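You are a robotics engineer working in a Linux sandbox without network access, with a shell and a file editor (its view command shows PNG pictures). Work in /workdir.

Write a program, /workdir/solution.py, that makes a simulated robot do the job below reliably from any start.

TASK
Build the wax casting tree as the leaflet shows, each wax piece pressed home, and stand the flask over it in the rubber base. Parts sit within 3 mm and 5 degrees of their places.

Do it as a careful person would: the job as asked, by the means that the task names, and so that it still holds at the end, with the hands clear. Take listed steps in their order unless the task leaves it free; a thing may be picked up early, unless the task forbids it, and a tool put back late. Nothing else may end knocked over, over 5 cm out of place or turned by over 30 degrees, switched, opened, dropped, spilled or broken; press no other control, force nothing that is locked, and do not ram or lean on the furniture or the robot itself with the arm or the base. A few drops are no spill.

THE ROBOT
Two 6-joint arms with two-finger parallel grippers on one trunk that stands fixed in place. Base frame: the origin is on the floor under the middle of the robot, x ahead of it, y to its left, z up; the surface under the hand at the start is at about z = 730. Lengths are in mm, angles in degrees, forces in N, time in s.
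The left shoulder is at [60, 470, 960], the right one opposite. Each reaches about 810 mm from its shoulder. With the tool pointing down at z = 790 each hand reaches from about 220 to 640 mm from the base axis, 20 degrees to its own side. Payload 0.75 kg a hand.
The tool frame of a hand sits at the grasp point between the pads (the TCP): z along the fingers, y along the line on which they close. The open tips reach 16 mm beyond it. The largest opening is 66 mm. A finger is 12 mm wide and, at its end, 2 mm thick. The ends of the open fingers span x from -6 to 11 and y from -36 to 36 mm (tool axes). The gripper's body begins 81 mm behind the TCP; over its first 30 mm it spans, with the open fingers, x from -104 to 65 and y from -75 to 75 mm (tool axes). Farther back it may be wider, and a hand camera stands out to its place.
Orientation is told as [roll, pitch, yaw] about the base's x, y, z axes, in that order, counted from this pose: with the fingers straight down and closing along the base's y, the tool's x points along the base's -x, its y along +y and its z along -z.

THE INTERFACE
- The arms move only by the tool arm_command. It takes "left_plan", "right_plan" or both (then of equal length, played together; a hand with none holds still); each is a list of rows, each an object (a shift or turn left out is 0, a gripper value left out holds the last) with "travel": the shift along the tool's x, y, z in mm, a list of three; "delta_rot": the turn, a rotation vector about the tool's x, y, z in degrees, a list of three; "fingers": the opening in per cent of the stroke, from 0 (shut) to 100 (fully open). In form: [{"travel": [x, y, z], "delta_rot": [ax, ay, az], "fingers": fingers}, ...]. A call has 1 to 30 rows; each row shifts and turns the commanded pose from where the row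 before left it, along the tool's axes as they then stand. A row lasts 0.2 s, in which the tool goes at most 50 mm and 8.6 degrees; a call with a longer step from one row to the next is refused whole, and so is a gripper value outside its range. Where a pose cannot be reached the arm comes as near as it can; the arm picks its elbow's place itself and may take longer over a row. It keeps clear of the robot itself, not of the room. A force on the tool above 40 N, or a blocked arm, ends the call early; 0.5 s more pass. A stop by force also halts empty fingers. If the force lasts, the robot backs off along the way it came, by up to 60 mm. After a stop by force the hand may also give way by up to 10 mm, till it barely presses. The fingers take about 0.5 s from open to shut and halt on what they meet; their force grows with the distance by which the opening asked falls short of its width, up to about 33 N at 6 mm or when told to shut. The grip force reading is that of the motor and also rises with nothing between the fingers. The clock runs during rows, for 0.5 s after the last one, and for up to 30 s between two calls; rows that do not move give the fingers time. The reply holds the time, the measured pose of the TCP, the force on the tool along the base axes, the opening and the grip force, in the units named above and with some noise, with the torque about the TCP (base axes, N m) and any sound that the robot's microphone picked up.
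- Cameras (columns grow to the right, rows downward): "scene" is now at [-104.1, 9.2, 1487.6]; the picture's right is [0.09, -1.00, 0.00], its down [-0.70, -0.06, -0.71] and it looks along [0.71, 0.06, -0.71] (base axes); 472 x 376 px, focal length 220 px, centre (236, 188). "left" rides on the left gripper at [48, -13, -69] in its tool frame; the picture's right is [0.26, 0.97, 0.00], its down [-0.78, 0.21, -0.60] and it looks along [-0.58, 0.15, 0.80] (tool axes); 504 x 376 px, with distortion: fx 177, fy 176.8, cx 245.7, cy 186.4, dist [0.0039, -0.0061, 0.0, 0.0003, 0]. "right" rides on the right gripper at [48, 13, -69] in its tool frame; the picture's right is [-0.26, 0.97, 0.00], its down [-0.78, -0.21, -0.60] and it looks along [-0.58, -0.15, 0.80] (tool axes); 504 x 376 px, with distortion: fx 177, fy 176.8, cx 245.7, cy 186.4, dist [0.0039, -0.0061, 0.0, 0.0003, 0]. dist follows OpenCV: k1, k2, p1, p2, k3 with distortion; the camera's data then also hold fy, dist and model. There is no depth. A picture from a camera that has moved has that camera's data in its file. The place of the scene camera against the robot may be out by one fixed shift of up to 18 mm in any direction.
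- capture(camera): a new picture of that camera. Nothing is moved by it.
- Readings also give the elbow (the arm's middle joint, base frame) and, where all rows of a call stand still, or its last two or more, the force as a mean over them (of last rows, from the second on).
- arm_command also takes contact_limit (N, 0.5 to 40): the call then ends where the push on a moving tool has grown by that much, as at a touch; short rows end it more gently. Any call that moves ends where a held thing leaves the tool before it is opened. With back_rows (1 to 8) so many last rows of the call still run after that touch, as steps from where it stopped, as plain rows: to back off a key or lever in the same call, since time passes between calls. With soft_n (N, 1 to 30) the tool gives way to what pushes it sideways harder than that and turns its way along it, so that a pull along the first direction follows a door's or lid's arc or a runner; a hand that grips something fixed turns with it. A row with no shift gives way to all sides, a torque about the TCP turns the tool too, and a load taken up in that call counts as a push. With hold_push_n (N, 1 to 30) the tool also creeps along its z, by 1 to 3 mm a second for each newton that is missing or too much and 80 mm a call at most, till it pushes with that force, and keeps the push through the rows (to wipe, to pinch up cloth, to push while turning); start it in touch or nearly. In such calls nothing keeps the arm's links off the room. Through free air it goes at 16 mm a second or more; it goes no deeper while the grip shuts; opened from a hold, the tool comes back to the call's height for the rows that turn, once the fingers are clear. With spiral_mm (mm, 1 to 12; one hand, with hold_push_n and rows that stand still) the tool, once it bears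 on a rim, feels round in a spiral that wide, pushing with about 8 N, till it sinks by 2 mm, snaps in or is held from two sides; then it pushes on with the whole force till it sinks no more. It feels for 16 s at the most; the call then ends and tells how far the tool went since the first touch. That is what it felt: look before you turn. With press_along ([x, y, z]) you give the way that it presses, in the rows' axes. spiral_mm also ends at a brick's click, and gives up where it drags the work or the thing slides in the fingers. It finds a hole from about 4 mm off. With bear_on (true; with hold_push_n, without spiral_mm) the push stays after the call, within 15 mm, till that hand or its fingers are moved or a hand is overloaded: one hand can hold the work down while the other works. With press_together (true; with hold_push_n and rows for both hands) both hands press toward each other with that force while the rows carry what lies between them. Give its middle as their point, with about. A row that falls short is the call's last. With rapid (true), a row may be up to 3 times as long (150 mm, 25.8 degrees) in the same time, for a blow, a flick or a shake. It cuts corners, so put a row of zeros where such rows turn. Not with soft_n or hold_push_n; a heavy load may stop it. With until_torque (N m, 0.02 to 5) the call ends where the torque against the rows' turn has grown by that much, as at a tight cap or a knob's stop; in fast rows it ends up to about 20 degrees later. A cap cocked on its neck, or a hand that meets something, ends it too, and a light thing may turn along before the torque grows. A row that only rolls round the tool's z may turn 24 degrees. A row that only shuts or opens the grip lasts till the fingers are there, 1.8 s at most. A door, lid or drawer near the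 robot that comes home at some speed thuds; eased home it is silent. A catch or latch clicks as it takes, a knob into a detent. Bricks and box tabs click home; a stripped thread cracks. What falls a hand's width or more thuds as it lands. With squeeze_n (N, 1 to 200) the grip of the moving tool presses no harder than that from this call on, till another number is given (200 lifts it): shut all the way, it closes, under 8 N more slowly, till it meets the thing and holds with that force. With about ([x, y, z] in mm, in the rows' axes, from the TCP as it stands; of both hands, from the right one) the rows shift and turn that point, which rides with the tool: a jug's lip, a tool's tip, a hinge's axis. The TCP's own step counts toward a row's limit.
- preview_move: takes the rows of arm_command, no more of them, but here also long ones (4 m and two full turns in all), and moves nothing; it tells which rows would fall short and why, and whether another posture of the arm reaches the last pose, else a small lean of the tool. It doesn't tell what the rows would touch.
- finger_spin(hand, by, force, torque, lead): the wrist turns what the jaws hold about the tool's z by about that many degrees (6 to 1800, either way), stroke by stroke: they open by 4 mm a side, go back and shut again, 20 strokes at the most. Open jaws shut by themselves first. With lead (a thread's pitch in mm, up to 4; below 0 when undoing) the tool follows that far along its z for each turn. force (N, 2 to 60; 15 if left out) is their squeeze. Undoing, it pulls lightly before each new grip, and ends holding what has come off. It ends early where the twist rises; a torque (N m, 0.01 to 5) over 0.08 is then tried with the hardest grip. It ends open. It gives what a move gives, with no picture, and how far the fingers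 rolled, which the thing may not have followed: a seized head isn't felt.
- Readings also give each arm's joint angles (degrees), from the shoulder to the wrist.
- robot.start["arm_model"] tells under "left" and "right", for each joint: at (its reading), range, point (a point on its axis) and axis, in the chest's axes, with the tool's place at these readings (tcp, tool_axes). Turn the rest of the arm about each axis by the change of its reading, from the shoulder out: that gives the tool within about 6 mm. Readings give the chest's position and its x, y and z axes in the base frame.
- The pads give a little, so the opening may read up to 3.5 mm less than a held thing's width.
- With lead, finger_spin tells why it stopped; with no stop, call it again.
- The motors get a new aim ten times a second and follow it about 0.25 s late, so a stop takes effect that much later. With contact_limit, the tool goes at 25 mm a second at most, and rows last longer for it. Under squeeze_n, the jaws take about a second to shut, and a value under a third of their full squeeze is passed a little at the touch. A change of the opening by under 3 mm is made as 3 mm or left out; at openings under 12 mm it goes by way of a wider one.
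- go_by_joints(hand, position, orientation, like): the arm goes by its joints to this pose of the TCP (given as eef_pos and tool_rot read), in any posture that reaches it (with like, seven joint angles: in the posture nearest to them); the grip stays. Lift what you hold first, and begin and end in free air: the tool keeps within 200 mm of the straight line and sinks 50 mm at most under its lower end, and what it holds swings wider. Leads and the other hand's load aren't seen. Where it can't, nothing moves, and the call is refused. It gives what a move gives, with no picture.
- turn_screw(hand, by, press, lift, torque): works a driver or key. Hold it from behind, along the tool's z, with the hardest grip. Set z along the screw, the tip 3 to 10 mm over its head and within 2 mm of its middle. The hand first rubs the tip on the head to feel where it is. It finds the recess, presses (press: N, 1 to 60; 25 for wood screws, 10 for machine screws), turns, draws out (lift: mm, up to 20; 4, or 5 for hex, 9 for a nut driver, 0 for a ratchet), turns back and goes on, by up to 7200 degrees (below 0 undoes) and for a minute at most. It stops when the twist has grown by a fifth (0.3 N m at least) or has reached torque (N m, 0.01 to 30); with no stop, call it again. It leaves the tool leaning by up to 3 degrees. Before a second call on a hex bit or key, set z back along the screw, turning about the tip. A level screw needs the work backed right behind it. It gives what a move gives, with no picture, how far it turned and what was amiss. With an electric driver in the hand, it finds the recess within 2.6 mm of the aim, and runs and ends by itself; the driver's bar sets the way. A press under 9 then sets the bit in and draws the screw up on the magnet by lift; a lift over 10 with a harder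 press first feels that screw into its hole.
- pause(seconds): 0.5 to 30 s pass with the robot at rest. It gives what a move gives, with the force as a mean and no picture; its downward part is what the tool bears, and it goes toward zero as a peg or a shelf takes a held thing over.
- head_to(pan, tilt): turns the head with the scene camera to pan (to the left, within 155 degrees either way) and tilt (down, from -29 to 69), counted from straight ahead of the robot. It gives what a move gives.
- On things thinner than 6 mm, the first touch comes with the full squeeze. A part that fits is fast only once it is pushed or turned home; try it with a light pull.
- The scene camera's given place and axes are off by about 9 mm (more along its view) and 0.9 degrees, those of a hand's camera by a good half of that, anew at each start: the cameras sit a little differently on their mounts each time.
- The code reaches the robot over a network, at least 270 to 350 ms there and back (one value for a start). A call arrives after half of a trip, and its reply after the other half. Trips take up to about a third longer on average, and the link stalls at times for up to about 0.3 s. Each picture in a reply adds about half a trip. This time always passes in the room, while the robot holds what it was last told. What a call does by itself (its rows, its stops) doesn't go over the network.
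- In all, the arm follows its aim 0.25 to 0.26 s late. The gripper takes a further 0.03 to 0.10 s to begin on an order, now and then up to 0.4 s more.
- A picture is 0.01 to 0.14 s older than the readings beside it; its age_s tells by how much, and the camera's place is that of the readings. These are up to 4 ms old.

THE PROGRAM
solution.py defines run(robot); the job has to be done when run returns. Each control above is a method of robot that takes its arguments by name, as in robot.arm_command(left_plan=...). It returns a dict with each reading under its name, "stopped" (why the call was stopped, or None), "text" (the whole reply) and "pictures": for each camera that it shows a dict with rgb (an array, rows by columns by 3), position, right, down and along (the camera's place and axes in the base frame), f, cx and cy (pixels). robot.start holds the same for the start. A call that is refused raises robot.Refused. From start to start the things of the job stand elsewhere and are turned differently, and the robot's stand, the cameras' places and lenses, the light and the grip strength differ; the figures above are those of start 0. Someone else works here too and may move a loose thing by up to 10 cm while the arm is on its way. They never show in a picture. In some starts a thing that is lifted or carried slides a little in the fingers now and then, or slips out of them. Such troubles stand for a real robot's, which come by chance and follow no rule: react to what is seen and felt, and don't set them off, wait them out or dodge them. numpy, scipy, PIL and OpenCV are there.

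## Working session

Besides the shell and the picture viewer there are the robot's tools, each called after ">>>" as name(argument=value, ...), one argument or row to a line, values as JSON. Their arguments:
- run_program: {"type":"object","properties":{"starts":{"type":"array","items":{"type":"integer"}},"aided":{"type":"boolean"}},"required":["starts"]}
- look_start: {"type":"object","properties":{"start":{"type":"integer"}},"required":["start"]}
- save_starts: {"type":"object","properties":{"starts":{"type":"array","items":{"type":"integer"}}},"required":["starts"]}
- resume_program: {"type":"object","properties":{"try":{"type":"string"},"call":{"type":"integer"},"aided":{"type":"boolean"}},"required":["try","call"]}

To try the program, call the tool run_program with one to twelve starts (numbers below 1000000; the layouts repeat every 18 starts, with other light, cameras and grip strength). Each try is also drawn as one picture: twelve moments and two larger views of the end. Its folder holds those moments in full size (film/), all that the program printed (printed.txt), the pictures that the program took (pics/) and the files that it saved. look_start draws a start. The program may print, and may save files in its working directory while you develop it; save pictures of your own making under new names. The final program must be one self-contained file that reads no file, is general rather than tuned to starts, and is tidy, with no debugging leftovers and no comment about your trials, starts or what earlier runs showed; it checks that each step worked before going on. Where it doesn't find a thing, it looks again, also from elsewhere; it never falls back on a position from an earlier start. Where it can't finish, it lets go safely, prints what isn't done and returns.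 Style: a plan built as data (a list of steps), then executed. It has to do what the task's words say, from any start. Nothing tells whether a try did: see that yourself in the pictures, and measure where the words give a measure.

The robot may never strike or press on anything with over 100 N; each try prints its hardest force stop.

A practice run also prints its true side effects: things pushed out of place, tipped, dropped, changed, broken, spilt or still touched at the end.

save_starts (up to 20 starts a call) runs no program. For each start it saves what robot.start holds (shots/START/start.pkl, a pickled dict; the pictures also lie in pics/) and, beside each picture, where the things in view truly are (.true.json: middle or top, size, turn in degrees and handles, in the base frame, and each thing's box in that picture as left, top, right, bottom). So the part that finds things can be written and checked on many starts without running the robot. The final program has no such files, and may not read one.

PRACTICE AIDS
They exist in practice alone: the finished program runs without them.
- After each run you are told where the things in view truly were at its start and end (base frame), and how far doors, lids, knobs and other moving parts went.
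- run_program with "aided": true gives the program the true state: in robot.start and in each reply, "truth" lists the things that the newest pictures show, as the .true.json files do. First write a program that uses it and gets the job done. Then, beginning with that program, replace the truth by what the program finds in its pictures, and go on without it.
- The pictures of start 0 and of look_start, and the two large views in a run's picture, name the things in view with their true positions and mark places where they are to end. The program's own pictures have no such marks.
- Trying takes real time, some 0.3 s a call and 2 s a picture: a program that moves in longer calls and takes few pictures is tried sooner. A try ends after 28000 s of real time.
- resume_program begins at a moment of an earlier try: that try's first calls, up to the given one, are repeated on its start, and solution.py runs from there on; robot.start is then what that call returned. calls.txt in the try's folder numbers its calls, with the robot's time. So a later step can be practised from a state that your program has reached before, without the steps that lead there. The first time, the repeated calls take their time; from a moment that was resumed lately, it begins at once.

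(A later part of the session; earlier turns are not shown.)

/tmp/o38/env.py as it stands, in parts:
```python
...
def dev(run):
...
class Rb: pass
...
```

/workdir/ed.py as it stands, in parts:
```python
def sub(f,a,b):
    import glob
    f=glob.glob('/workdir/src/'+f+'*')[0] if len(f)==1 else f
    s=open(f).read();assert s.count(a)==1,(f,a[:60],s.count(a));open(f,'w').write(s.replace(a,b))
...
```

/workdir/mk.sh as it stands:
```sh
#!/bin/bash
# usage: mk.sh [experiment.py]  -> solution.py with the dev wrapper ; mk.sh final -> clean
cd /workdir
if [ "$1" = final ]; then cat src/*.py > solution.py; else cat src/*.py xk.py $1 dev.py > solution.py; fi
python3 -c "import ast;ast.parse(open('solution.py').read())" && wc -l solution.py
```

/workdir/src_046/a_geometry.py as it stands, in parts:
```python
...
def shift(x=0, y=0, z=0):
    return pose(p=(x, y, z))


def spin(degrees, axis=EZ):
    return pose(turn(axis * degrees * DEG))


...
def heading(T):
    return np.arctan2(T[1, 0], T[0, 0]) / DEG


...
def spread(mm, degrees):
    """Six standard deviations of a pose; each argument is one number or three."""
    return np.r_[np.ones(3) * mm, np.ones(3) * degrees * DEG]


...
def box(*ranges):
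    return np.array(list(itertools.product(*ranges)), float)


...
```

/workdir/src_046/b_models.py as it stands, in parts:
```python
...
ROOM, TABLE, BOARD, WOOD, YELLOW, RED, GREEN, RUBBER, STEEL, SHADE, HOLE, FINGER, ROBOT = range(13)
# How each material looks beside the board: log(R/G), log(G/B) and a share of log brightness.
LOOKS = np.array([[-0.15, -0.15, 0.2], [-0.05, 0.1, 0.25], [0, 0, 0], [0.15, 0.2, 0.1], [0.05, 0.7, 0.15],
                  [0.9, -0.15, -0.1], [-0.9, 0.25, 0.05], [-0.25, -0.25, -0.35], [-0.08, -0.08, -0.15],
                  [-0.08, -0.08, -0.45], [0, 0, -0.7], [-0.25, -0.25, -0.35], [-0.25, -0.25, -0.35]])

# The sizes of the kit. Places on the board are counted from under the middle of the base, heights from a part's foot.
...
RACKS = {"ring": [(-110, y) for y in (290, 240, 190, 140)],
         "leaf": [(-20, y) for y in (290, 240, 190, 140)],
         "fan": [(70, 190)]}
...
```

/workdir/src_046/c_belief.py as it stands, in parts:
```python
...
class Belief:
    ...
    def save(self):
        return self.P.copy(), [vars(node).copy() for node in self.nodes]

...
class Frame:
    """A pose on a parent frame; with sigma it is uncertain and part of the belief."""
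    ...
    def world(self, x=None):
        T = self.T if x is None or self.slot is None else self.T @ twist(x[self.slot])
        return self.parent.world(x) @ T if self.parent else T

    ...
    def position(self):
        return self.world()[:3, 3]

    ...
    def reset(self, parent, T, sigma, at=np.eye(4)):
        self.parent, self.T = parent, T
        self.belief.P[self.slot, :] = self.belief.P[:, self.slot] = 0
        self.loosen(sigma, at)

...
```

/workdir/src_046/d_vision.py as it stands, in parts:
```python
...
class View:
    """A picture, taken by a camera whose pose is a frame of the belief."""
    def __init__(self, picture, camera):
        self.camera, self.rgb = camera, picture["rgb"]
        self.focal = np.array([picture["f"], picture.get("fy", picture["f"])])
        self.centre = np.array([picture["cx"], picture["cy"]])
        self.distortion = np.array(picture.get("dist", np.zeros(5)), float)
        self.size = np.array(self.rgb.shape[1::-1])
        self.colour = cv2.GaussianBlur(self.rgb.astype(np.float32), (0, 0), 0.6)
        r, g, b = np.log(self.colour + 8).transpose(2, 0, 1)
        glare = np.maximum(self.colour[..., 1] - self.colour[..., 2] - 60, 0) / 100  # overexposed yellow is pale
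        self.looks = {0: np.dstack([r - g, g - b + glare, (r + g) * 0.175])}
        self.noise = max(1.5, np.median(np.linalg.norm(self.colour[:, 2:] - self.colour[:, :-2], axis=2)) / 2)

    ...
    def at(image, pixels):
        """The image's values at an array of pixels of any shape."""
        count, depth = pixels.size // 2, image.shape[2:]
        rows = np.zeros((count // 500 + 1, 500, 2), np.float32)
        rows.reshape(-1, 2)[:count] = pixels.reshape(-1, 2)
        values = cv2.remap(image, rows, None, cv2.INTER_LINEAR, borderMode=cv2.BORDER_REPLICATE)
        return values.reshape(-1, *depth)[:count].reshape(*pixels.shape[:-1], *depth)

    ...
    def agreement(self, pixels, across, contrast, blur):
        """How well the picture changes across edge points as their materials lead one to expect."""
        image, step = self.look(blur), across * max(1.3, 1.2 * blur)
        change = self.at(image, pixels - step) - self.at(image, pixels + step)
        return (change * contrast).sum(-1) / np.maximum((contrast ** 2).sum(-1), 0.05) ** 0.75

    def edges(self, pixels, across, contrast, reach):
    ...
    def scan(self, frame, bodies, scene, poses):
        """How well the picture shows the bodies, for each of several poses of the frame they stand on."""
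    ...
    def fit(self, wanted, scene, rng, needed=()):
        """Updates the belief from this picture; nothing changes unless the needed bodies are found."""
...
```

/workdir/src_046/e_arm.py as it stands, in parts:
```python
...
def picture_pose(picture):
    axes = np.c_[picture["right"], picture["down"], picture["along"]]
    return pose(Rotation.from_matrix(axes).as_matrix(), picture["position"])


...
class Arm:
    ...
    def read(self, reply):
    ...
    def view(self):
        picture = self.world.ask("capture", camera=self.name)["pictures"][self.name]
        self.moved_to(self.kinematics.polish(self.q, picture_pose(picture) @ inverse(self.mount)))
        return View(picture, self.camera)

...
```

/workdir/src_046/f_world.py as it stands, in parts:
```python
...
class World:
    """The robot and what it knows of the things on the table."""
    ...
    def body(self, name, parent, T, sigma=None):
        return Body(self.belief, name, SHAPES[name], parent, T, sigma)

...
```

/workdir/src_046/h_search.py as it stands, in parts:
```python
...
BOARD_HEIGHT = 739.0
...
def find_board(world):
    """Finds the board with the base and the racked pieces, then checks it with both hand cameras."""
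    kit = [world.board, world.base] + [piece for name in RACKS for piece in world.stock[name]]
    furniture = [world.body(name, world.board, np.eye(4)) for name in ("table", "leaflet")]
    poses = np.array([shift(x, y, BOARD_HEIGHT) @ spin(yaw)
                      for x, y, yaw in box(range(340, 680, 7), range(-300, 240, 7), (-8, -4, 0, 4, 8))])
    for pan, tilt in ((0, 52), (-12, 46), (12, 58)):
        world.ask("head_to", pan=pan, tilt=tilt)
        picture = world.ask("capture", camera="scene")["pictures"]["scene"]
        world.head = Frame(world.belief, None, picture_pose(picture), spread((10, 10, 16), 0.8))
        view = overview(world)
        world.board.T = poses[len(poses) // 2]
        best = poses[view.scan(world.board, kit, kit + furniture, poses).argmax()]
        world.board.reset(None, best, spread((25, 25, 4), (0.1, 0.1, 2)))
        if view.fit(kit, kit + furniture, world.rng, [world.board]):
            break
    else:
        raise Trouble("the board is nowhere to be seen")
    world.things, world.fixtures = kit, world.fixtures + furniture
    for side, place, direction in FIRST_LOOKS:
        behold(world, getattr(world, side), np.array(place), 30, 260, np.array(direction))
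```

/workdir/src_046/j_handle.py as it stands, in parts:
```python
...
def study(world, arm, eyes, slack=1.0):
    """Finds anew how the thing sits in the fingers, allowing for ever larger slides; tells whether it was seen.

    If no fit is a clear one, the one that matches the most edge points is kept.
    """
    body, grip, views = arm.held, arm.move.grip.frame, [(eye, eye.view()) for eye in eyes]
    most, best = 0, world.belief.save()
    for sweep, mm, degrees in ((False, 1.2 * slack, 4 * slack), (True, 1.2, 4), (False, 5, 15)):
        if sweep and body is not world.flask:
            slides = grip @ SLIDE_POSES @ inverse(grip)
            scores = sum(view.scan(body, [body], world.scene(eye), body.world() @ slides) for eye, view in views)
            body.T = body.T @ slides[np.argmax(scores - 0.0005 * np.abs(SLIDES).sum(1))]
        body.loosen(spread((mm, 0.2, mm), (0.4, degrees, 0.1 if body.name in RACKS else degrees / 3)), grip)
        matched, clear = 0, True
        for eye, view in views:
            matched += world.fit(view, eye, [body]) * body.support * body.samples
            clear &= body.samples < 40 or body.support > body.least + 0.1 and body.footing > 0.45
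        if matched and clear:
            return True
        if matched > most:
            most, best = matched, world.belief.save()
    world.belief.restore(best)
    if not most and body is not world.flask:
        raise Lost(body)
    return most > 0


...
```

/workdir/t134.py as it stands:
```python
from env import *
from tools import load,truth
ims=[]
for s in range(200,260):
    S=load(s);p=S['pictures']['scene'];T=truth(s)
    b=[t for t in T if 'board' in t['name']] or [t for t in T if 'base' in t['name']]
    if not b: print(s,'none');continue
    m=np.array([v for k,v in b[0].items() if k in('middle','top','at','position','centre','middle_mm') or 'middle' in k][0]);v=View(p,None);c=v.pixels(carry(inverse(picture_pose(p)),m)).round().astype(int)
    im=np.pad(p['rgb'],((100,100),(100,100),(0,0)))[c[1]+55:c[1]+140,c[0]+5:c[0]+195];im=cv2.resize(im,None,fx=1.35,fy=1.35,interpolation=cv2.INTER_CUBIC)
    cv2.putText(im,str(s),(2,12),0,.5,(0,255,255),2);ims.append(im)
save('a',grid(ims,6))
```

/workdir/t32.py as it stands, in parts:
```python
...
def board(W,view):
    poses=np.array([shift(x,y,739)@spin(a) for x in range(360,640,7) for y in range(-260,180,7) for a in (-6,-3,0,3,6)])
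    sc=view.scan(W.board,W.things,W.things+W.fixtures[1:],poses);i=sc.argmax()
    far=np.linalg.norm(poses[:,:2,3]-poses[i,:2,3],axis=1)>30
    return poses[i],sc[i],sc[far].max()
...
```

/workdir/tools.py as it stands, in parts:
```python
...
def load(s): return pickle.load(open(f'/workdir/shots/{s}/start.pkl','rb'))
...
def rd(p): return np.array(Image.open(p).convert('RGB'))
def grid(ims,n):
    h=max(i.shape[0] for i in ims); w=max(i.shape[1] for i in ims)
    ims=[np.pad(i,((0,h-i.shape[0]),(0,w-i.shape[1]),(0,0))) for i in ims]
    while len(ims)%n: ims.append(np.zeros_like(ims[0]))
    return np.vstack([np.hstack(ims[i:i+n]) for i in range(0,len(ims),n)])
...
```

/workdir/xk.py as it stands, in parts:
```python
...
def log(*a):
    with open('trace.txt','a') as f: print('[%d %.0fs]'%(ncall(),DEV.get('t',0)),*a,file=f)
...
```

>>> save_starts(
  starts=[300,301,302,303,304,305,306,307,308,309,310,311,312,313,314,315,316,317,318,319],
)

```text
shots/300: start.pkl, pics/000_scene.true.json, pics/000_right.true.json, pics/000_left.true.json
shots/301: start.pkl, pics/000_scene.true.json, pics/000_right.true.json, pics/000_left.true.json
shots/302: start.pkl, pics/000_scene.true.json, pics/000_right.true.json, pics/000_left.true.json
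shots/303: start.pkl, pics/000_scene.true.json, pics/000_right.true.json, pics/000_left.true.json
shots/304: start.pkl, pics/000_scene.true.json, pics/000_right.true.json, pics/000_left.true.json
shots/305: start.pkl, pics/000_scene.true.json, pics/000_right.true.json, pics/000_left.true.json
shots/306: start.pkl, pics/000_scene.true.json, pics/000_right.true.json, pics/000_left.true.json
shots/307: start.pkl, pics/000_scene.true.json, pics/000_right.true.json, pics/000_left.true.json
shots/308: start.pkl, pics/000_scene.true.json, pics/000_right.true.json, pics/000_left.true.json
shots/309: start.pkl, pics/000_scene.true.json, pics/000_right.true.json, pics/000_left.true.json
shots/310: start.pkl, pics/000_scene.true.json, pics/000_right.true.json, pics/000_left.true.json
shots/311: start.pkl, pics/000_scene.true.json, pics/000_right.true.json, pics/000_left.true.json
shots/312: start.pkl, pics/000_scene.true.json, pics/000_right.true.json, pics/000_left.true.json
shots/313: start.pkl, pics/000_scene.true.json, pics/000_right.true.json, pics/000_left.true.json
shots/314: start.pkl, pics/000_scene.true.json, pics/000_right.true.json, pics/000_left.true.json
shots/315: start.pkl, pics/000_scene.true.json, pics/000_right.true.json, pics/000_left.true.json
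shots/316: start.pkl, pics/000_scene.true.json, pics/000_right.true.json, pics/000_left.true.json
shots/317: start.pkl, pics/000_scene.true.json, pics/000_right.true.json, pics/000_left.true.json
shots/318: start.pkl, pics/000_scene.true.json, pics/000_right.true.json, pics/000_left.true.json
shots/319: start.pkl, pics/000_scene.true.json, pics/000_right.true.json, pics/000_left.true.json
```

```bash
cd /workdir; sed -i 's/range(200,260)/range(260,320)/' t134.py; python t134.py; grep -n "LOOKS\|\.look(\|contrast" src/h_search.py src/i_grasp.py src/j_handle.py src/g_motion.py; cat ed.py; cat xk.py | head -50
```

```text
src/h_search.py:6:FIRST_LOOKS = [("left", (-20, 150, 50), (-1, 0.3, 1.8)), ("left", (-20, 80, 50), (0, 1, 1.5)),
src/h_search.py:21:        self.tint = np.median(view.at(view.look(0), bare), axis=0) if len(bare) else np.zeros(3)
src/h_search.py:31:        pixels, (a, b) = self.pixels(points), LOOKS[material, :2]
src/h_search.py:32:        change = (self.view.at(self.view.look(0), pixels) - self.tint)[:, :2]
src/h_search.py:61:        light, scores, yaws = self.view.look(0)[..., 2].copy(), [], np.arange(-15, 15, 5)
src/h_search.py:235:    for side, place, direction in FIRST_LOOKS:
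def sub(f,a,b):
    import glob
    f=glob.glob('/workdir/src/'+f+'*')[0] if len(f)==1 else f
    s=open(f).read();assert s.count(a)==1,(f,a[:60],s.count(a));open(f,'w').write(s.replace(a,b))
def redef(f,name,new):
    "replace a top-level def/class (or method 'Class.meth') by new text"
    import glob,ast
    f=glob.glob('/workdir/src/'+f+'*')[0];s=open(f).read();body=ast.parse(s).body
    for part in name.split('.'):
        node=[n for n in body if getattr(n,'name',None)==part][0];body=node.body
    L=s.split('\n');a=min([node.lineno]+[d.lineno for d in node.decorator_list])-1;b=node.end_lineno
    if new: L[a:b]=new.strip('\n').split('\n')
    else:
        while b<len(L) and not L[b]: b+=1
        L[a:b]=[]
    open(f,'w').write('\n'.join(L))
# shared experiment helpers (development only)
import os, pickle, types
def log(*a):
    with open('trace.txt','a') as f: print('[%d %.0fs]'%(ncall(),DEV.get('t',0)),*a,file=f)
def ncall(): return len(DEV['log'])-1+DEV.get('base',0)
def rel(a,T):
    x=untwist(inverse(T)@a.world());x[3:]/=DEG;return x.round(1)
def _named():
    g=globals();d={'class:'+k:v for k,v in g.items() if isinstance(v,(type,types.FunctionType)) and v.__module__==World.__module__}
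    d.update({'shape:'+k:v for k,v in SHAPES.items()});d.update({'f%d'%i:v for i,v in enumerate(FINGERS+FINGER_COVERS+[HOUSING,LINK])});d['PARKED']=PARKED;return d
def stash(W):
    ids={id(v):k for k,v in _named().items()};ids[id(W.robot)]='robot'
    class P(pickle.Pickler):
        def persistent_id(s,o): return ids.get(id(o))
    with open('st_%d.pkl'%ncall(),'wb') as f: P(f).dump((W,DEV['plan'],DEV['step']))
    log('STASH')
def unstash(robot,path):
    d={**_named(),'robot':robot}
    class U(pickle.Unpickler):
        def persistent_load(s,k): return d[k]
    return U(open(path,'rb')).load()
def hook(name,f,owner=None):
    if owner: o=getattr(owner,name);setattr(owner,name,lambda *a,**k:f(o,*a,**k))
    else: o=globals()[name];globals()[name]=lambda *a,**k:f(o,*a,**k)
```

View /workdir/v/a.png

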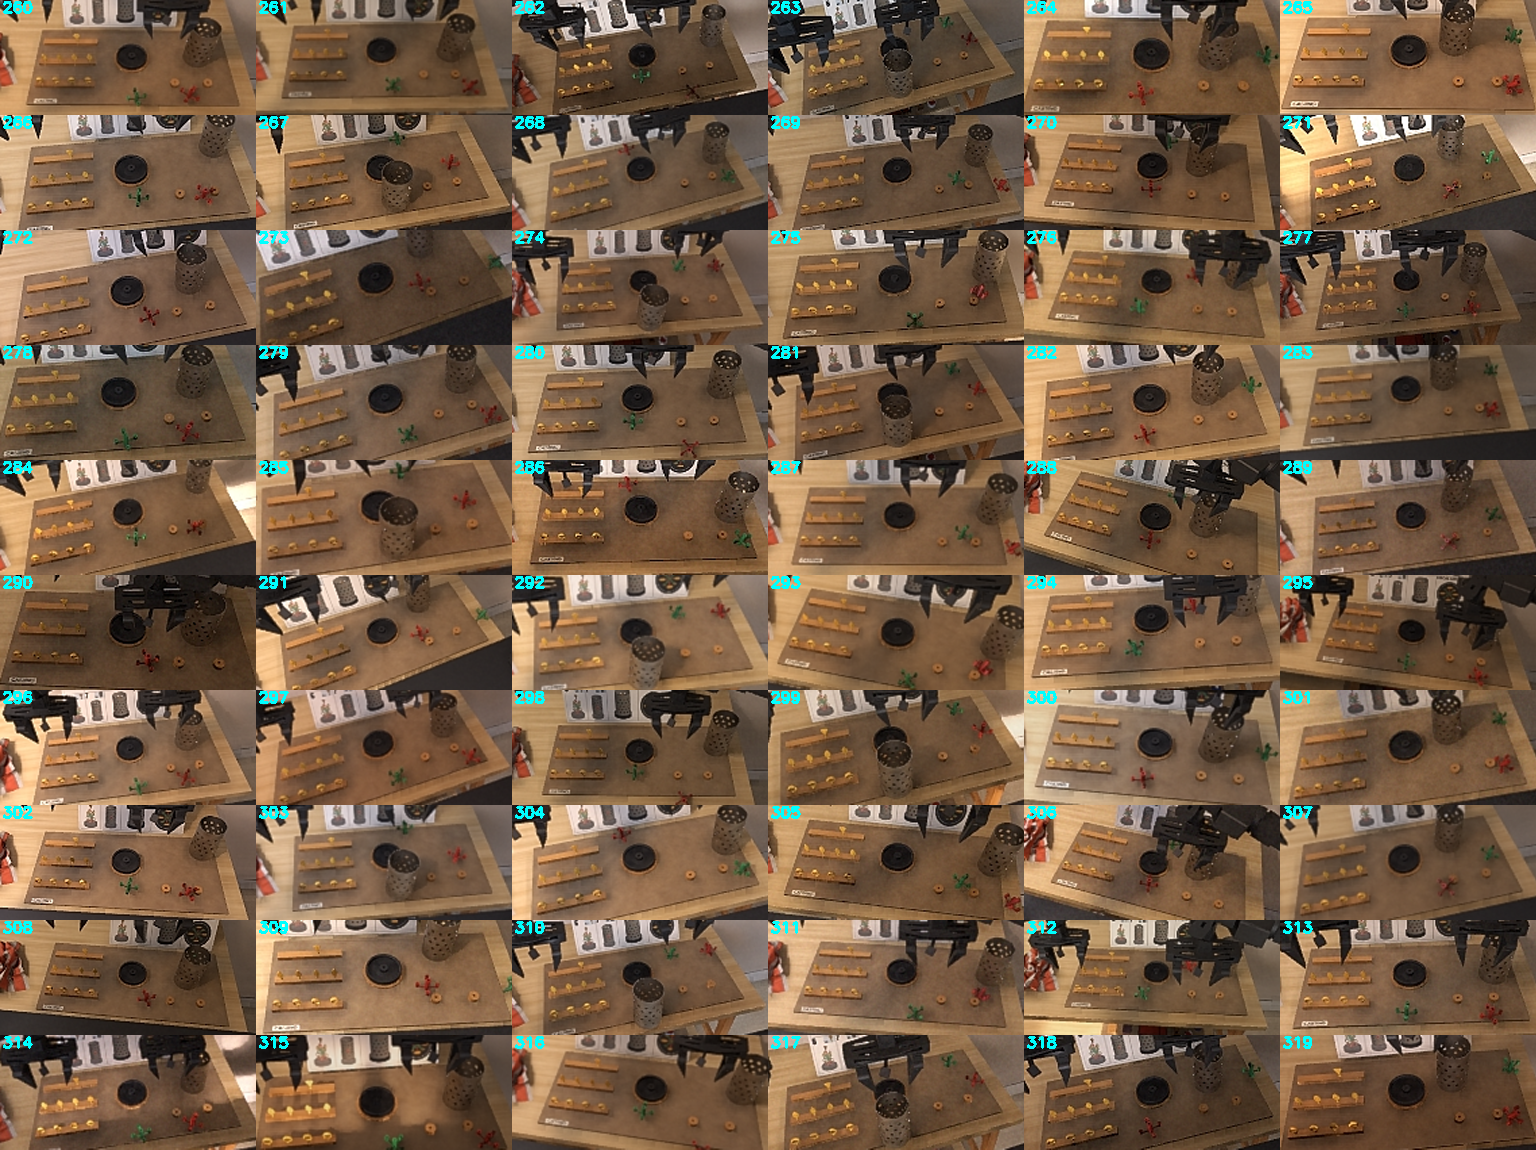

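```bash
cd /workdir; cat > p.py <<'E'
from ed import *
sub('b','''# How each material looks beside the board: log(R/G), log(G/B) and a share of log brightness.
LOOKS = np.array([[-0.15, -0.15, 0.2], [-0.05, 0.1, 0.25], [0, 0, 0], [0.15, 0.2, 0.1], [0.05, 0.7, 0.15],
                  [0.9, -0.15, -0.1], [-0.9, 0.25, 0.05], [-0.25, -0.25, -0.35], [-0.08, -0.08, -0.15],
                  [-0.08, -0.08, -0.45], [0, 0, -0.7], [-0.25, -0.25, -0.35], [-0.25, -0.25, -0.35]])
''','''# How each material looks beside the board: log(R/G), log(G/B), a share of log brightness,
# and whether strong light bleaches it to cream.
LOOKS = np.c_[[[-0.15, -0.15, 0.2], [-0.05, 0.1, 0.25], [0, 0, 0], [0.15, 0.2, 0.1], [0.05, 0.7, 0.15],
               [0.9, -0.15, -0.1], [-0.9, 0.25, 0.05], [-0.25, -0.25, -0.35], [-0.08, -0.08, -0.15],
               [-0.08, -0.08, -0.45], [0, 0, -0.7], [-0.25, -0.25, -0.35], [-0.25, -0.25, -0.35]],
              np.arange(13) == YELLOW]
''')
sub('d','''        self.looks = {0: np.dstack([r - g, g - b + glare, (r + g) * 0.175])}
''','''        white = np.percentile(g[::3, ::3], 99.5).astype(np.float32)
        cream = np.clip((g - white) / 0.25 + 1, 0, 1) * np.clip((g - b) / 0.05, 0, 1) * np.exp(b - white)
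        self.looks = {0: np.dstack([r - g, g - b + glare, (r + g) * 0.175, cream])}
''')
sub('d','''        change = self.at(image, pixels - step) - self.at(image, pixels + step)
        return (change * contrast).sum(-1) / np.maximum((contrast ** 2).sum(-1), 0.05) ** 0.75
''','''        match = (self.at(image, pixels - step) - self.at(image, pixels + step)) * contrast
        plain = match[..., :3].sum(-1) / np.maximum((contrast[..., :3] ** 2).sum(-1), 0.05) ** 0.75
        return np.maximum(plain, match[..., 3] - 0.15)
''')
sub('h','''if len(bare) else np.zeros(3)''','''if len(bare) else np.zeros(4)''')
E
python p.py; cat > t135.py <<'E'
from env import *
ims=[]
def add(im):
    v=View(dict(rgb=im,f=1,cx=0,cy=0),None);c=np.clip(v.looks[0][...,3]*255,0,255).astype(np.uint8)
    f=rot if im.shape[1]>480 else (lambda x:x)
    ims.extend([f(im),f(np.dstack([c]*3))])
add(rd('runs/047_start191/pics/134_right.png'));add(rd('runs/047_start191/pics/178_right.png'));add(rd('runs/048_start191/pics/006_scene.png'))
for run in ('042_start131','046_start162','046_start175','043_start153','043_start157'):
    D=dev(run);fs=[f for f in D['fits'] if f['note']=='study' and any(n=='ring' and s>60 for n,_,s in f['sup'])];add(fs[len(fs)//4]['rgb'])
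save('a',cv2.resize(grid(ims,4),None,fx=.8,fy=.8,interpolation=cv2.INTER_AREA))
E
python t135.py
```

```text
(no output)
```

View /workdir/v/a.png

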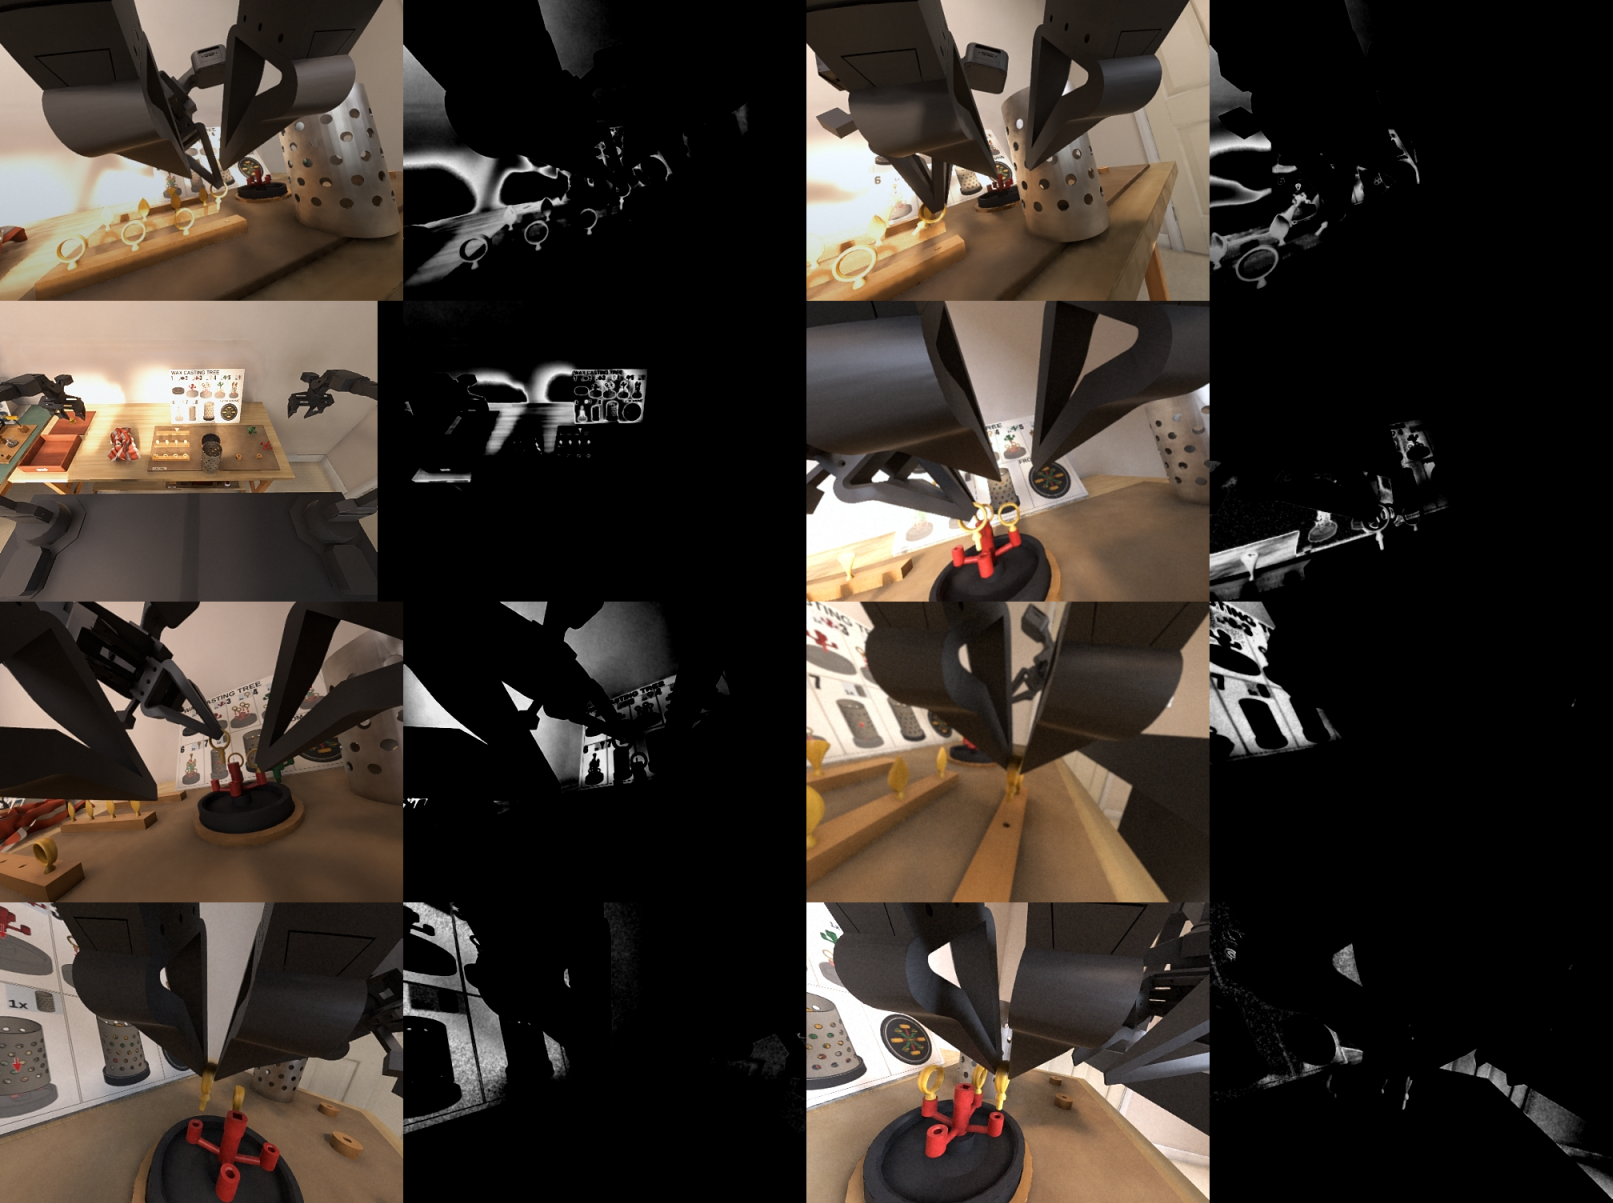

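```bash
cd /workdir; cat > p.py <<'E'
from ed import *
sub('d','np.clip((g - b) / 0.05, 0, 1) * np.exp(b - white)','np.clip((2 * g - r - b) / 0.06 - 0.4, 0, 1) * np.exp(b - white)')
E
python p.py; python t135.py
```

```text
(no output)
```

View /workdir/v/a.png

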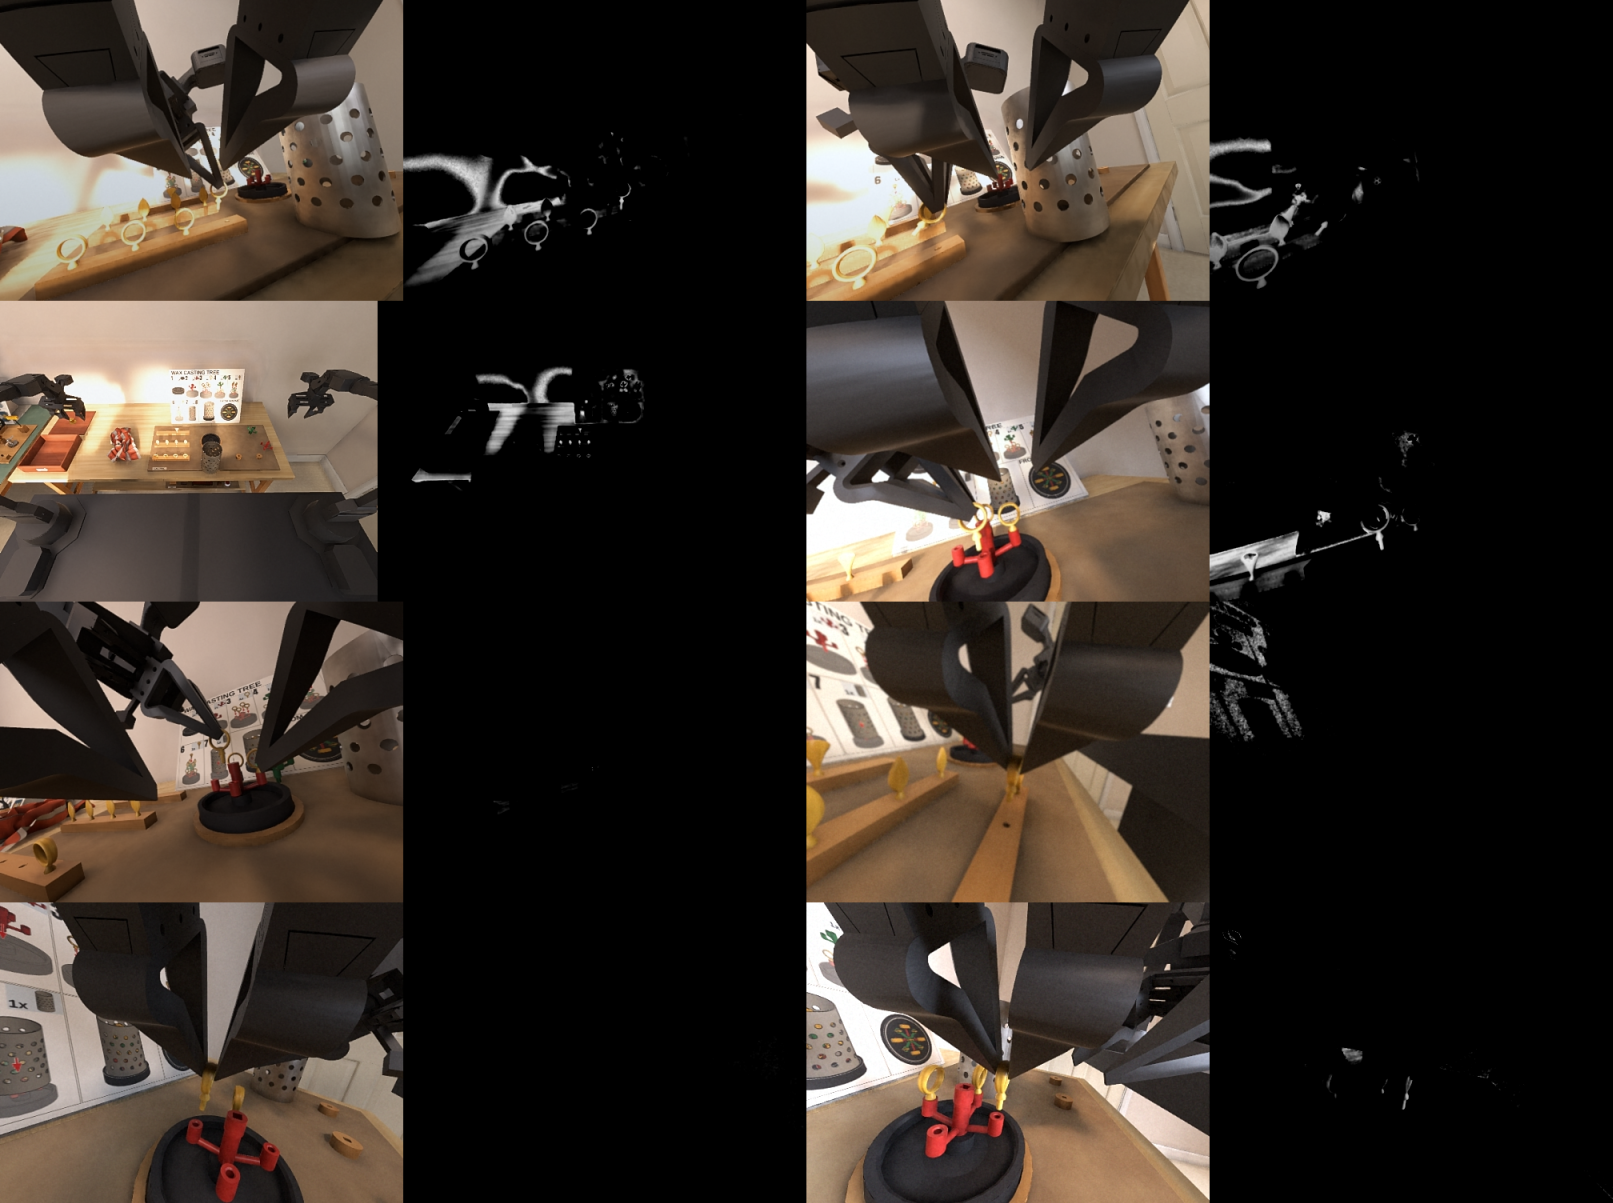

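```bash
cd /workdir; nproc; cat > t136.py <<'E'
import sys,os,glob
os.environ['OMP_NUM_THREADS']=os.environ['OPENBLAS_NUM_THREADS']='1'
from env import *
from tools import load,truth
exec(''.join(open(f).read() for f in sorted(glob.glob('/workdir/%s/*.py'%sys.argv[1]))))
from multiprocessing import Pool
cv2.setNumThreads(1)
BASE={0:(470,70),5:(470,70),1:(420,-80),3:(420,-80),2:(420,-30),14:(420,-30),4:(520,-180),6:(570,20),7:(570,-30),8:(470,-30),12:(470,-30),9:(470,-80),16:(470,-80),10:(470,20),17:(470,20),11:(520,-130),13:(420,20),15:(470,-130)}
def one(job):
    s,S,pic,seed=job
    r=Rb();r.start=S;world=World(r);world.rng=np.random.default_rng(seed)
    kit = [world.board, world.base] + [piece for name in RACKS for piece in world.stock[name]]
    furniture = [world.body(name, world.board, np.eye(4)) for name in ("table", "leaflet")]
    poses = np.array([shift(x, y, BOARD_HEIGHT) @ spin(yaw) for x, y, yaw in box(range(340, 680, 7), range(-300, 240, 7), (-8, -4, 0, 4, 8))])
    world.head = Frame(world.belief, None, picture_pose(pic), spread((10, 10, 16), 0.8));view=View(pic,world.head)
    world.board.T = poses[len(poses) // 2]
    best = poses[view.scan(world.board, kit, kit + furniture, poses).argmax()]
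    world.board.reset(None, best, spread((25, 25, 4), (0.1, 0.1, 2)))
    ok=view.fit(kit, kit + furniture, world.rng, [world.board])
    return s,ok,world.board.support,np.linalg.norm(world.board.position[:2]-BASE[s%18]),heading(world.board.world()),np.mean([b.support for b in kit[2:]])
if __name__=='__main__':
    jobs=[]
    for run,s in(('048_start191',191),('042_start131',131)):
        D=dev(run)
        for f in [f for f in D['fits'] if f['rgb'].shape[1]==472][:6 if s==191 else 2]:
            for seed in range(2): jobs.append((s,D['log'][0][2],D['log'][f['call']][2]['pictures']['scene'],seed))
    n=len(jobs)
    if len(sys.argv)>2:
        for s in range(200,320): S=load(s);jobs.append((s,S,S['pictures']['scene'],0))
    R=Pool(os.cpu_count()).map(one,jobs,1)
    print(' | '.join('%d %d %.2f %.0fmm %.1f° %.2f'%r for r in R[:n]))
    if R[n:]:
        print('ok',sum(r[1] for r in R[n:]),'of',len(R)-n,'mean sup %.3f'%np.mean([r[2] for r in R[n:]]));print(' | '.join('%d %d %.2f %.0fmm %.1f° %.2f'%r for r in R[n:] if r[2]<.55 or r[3]>30))
E
time python t136.py src_046 all; python t136.py src all
```

```text
2
191 0 0.13 3mm 0.0° 0.33 | 191 0 0.19 3mm 0.0° 0.30 | 191 0 0.48 19mm 4.0° 0.22 | 191 0 0.47 19mm 4.0° 0.26 | 191 0 0.49 9mm 0.0° 0.19 | 191 1 0.51 5mm 0.6° 0.15 | 191 0 0.20 3mm 0.0° 0.26 | 191 0 0.22 3mm 0.0° 0.29 | 191 0 0.40 3mm 0.0° 0.15 | 191 0 0.40 3mm 0.0° 0.16 | 191 0 0.27 3mm 0.0° 0.32 | 191 0 0.19 3mm 0.0° 0.31 | 131 0 0.27 29mm 0.0° 0.44 | 131 0 0.29 29mm 0.0° 0.43 | 131 0 0.29 29mm 0.0° 0.48 | 131 0 0.29 29mm 0.0° 0.46
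ok 119 of 120 mean sup 0.708
229 0 0.50 28mm 0.0° 0.63 | 237 1 0.55 9mm 0.2° 0.64 | 278 1 0.70 35mm 1.1° 0.68 | 315 1 0.68 45mm -0.6° 0.59
191 1 0.62 15mm 0.3° 0.59 | 191 1 0.61 14mm 0.4° 0.61 | 191 1 0.55 16mm 0.1° 0.65 | 191 1 0.56 15mm 0.2° 0.64 | 191 1 0.54 14mm 0.3° 0.53 | 191 1 0.57 13mm 0.5° 0.55 | 191 1 0.62 18mm 0.3° 0.63 | 191 1 0.62 18mm 0.4° 0.63 | 191 1 0.58 16mm 0.3° 0.65 | 191 1 0.58 15mm 0.3° 0.64 | 191 1 0.56 15mm 0.5° 0.59 | 191 1 0.55 14mm 0.7° 0.62 | 131 1 0.67 18mm -0.6° 0.74 | 131 1 0.67 18mm -0.6° 0.71 | 131 1 0.65 16mm -1.1° 0.75 | 131 1 0.65 16mm -1.1° 0.75
ok 119 of 120 mean sup 0.709
229 0 0.49 28mm 0.0° 0.62 | 237 1 0.55 9mm 0.2° 0.64 | 278 1 0.70 35mm 1.1° 0.68 | 315 1 0.69 47mm -0.6° 0.84
real	3m10.517s
user	5m59.820s
sys	0m10.295s
```

```bash
cd /workdir; cat > p.py <<'E'
from ed import *
sub('h','''    for pan, tilt in ((0, 52), (-12, 46), (12, 58)):''','''    for pan, tilt, least in ((0, 52, 0.5), (-12, 46, 0.46), (12, 58, 0.42)):''')
sub('h','''        if view.fit(kit, kit + furniture, world.rng, [world.board]):
''','''        view.fit(kit, kit + furniture, world.rng)
        if world.board.support > least:
''')
sub('j','''    If no fit is a clear one, the one that matches the most edge points is kept.
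''','''    If no fit is a clear one, a larger slide is believed only if it matches far more edge points.
''')
sub('j','''        if matched > most:
''','''        if matched > 1.1 * most:
''')
E
python p.py; awk 'length>120' src/*.py; ./mk.sh xt.py
```

```text
2418 solution.py
```

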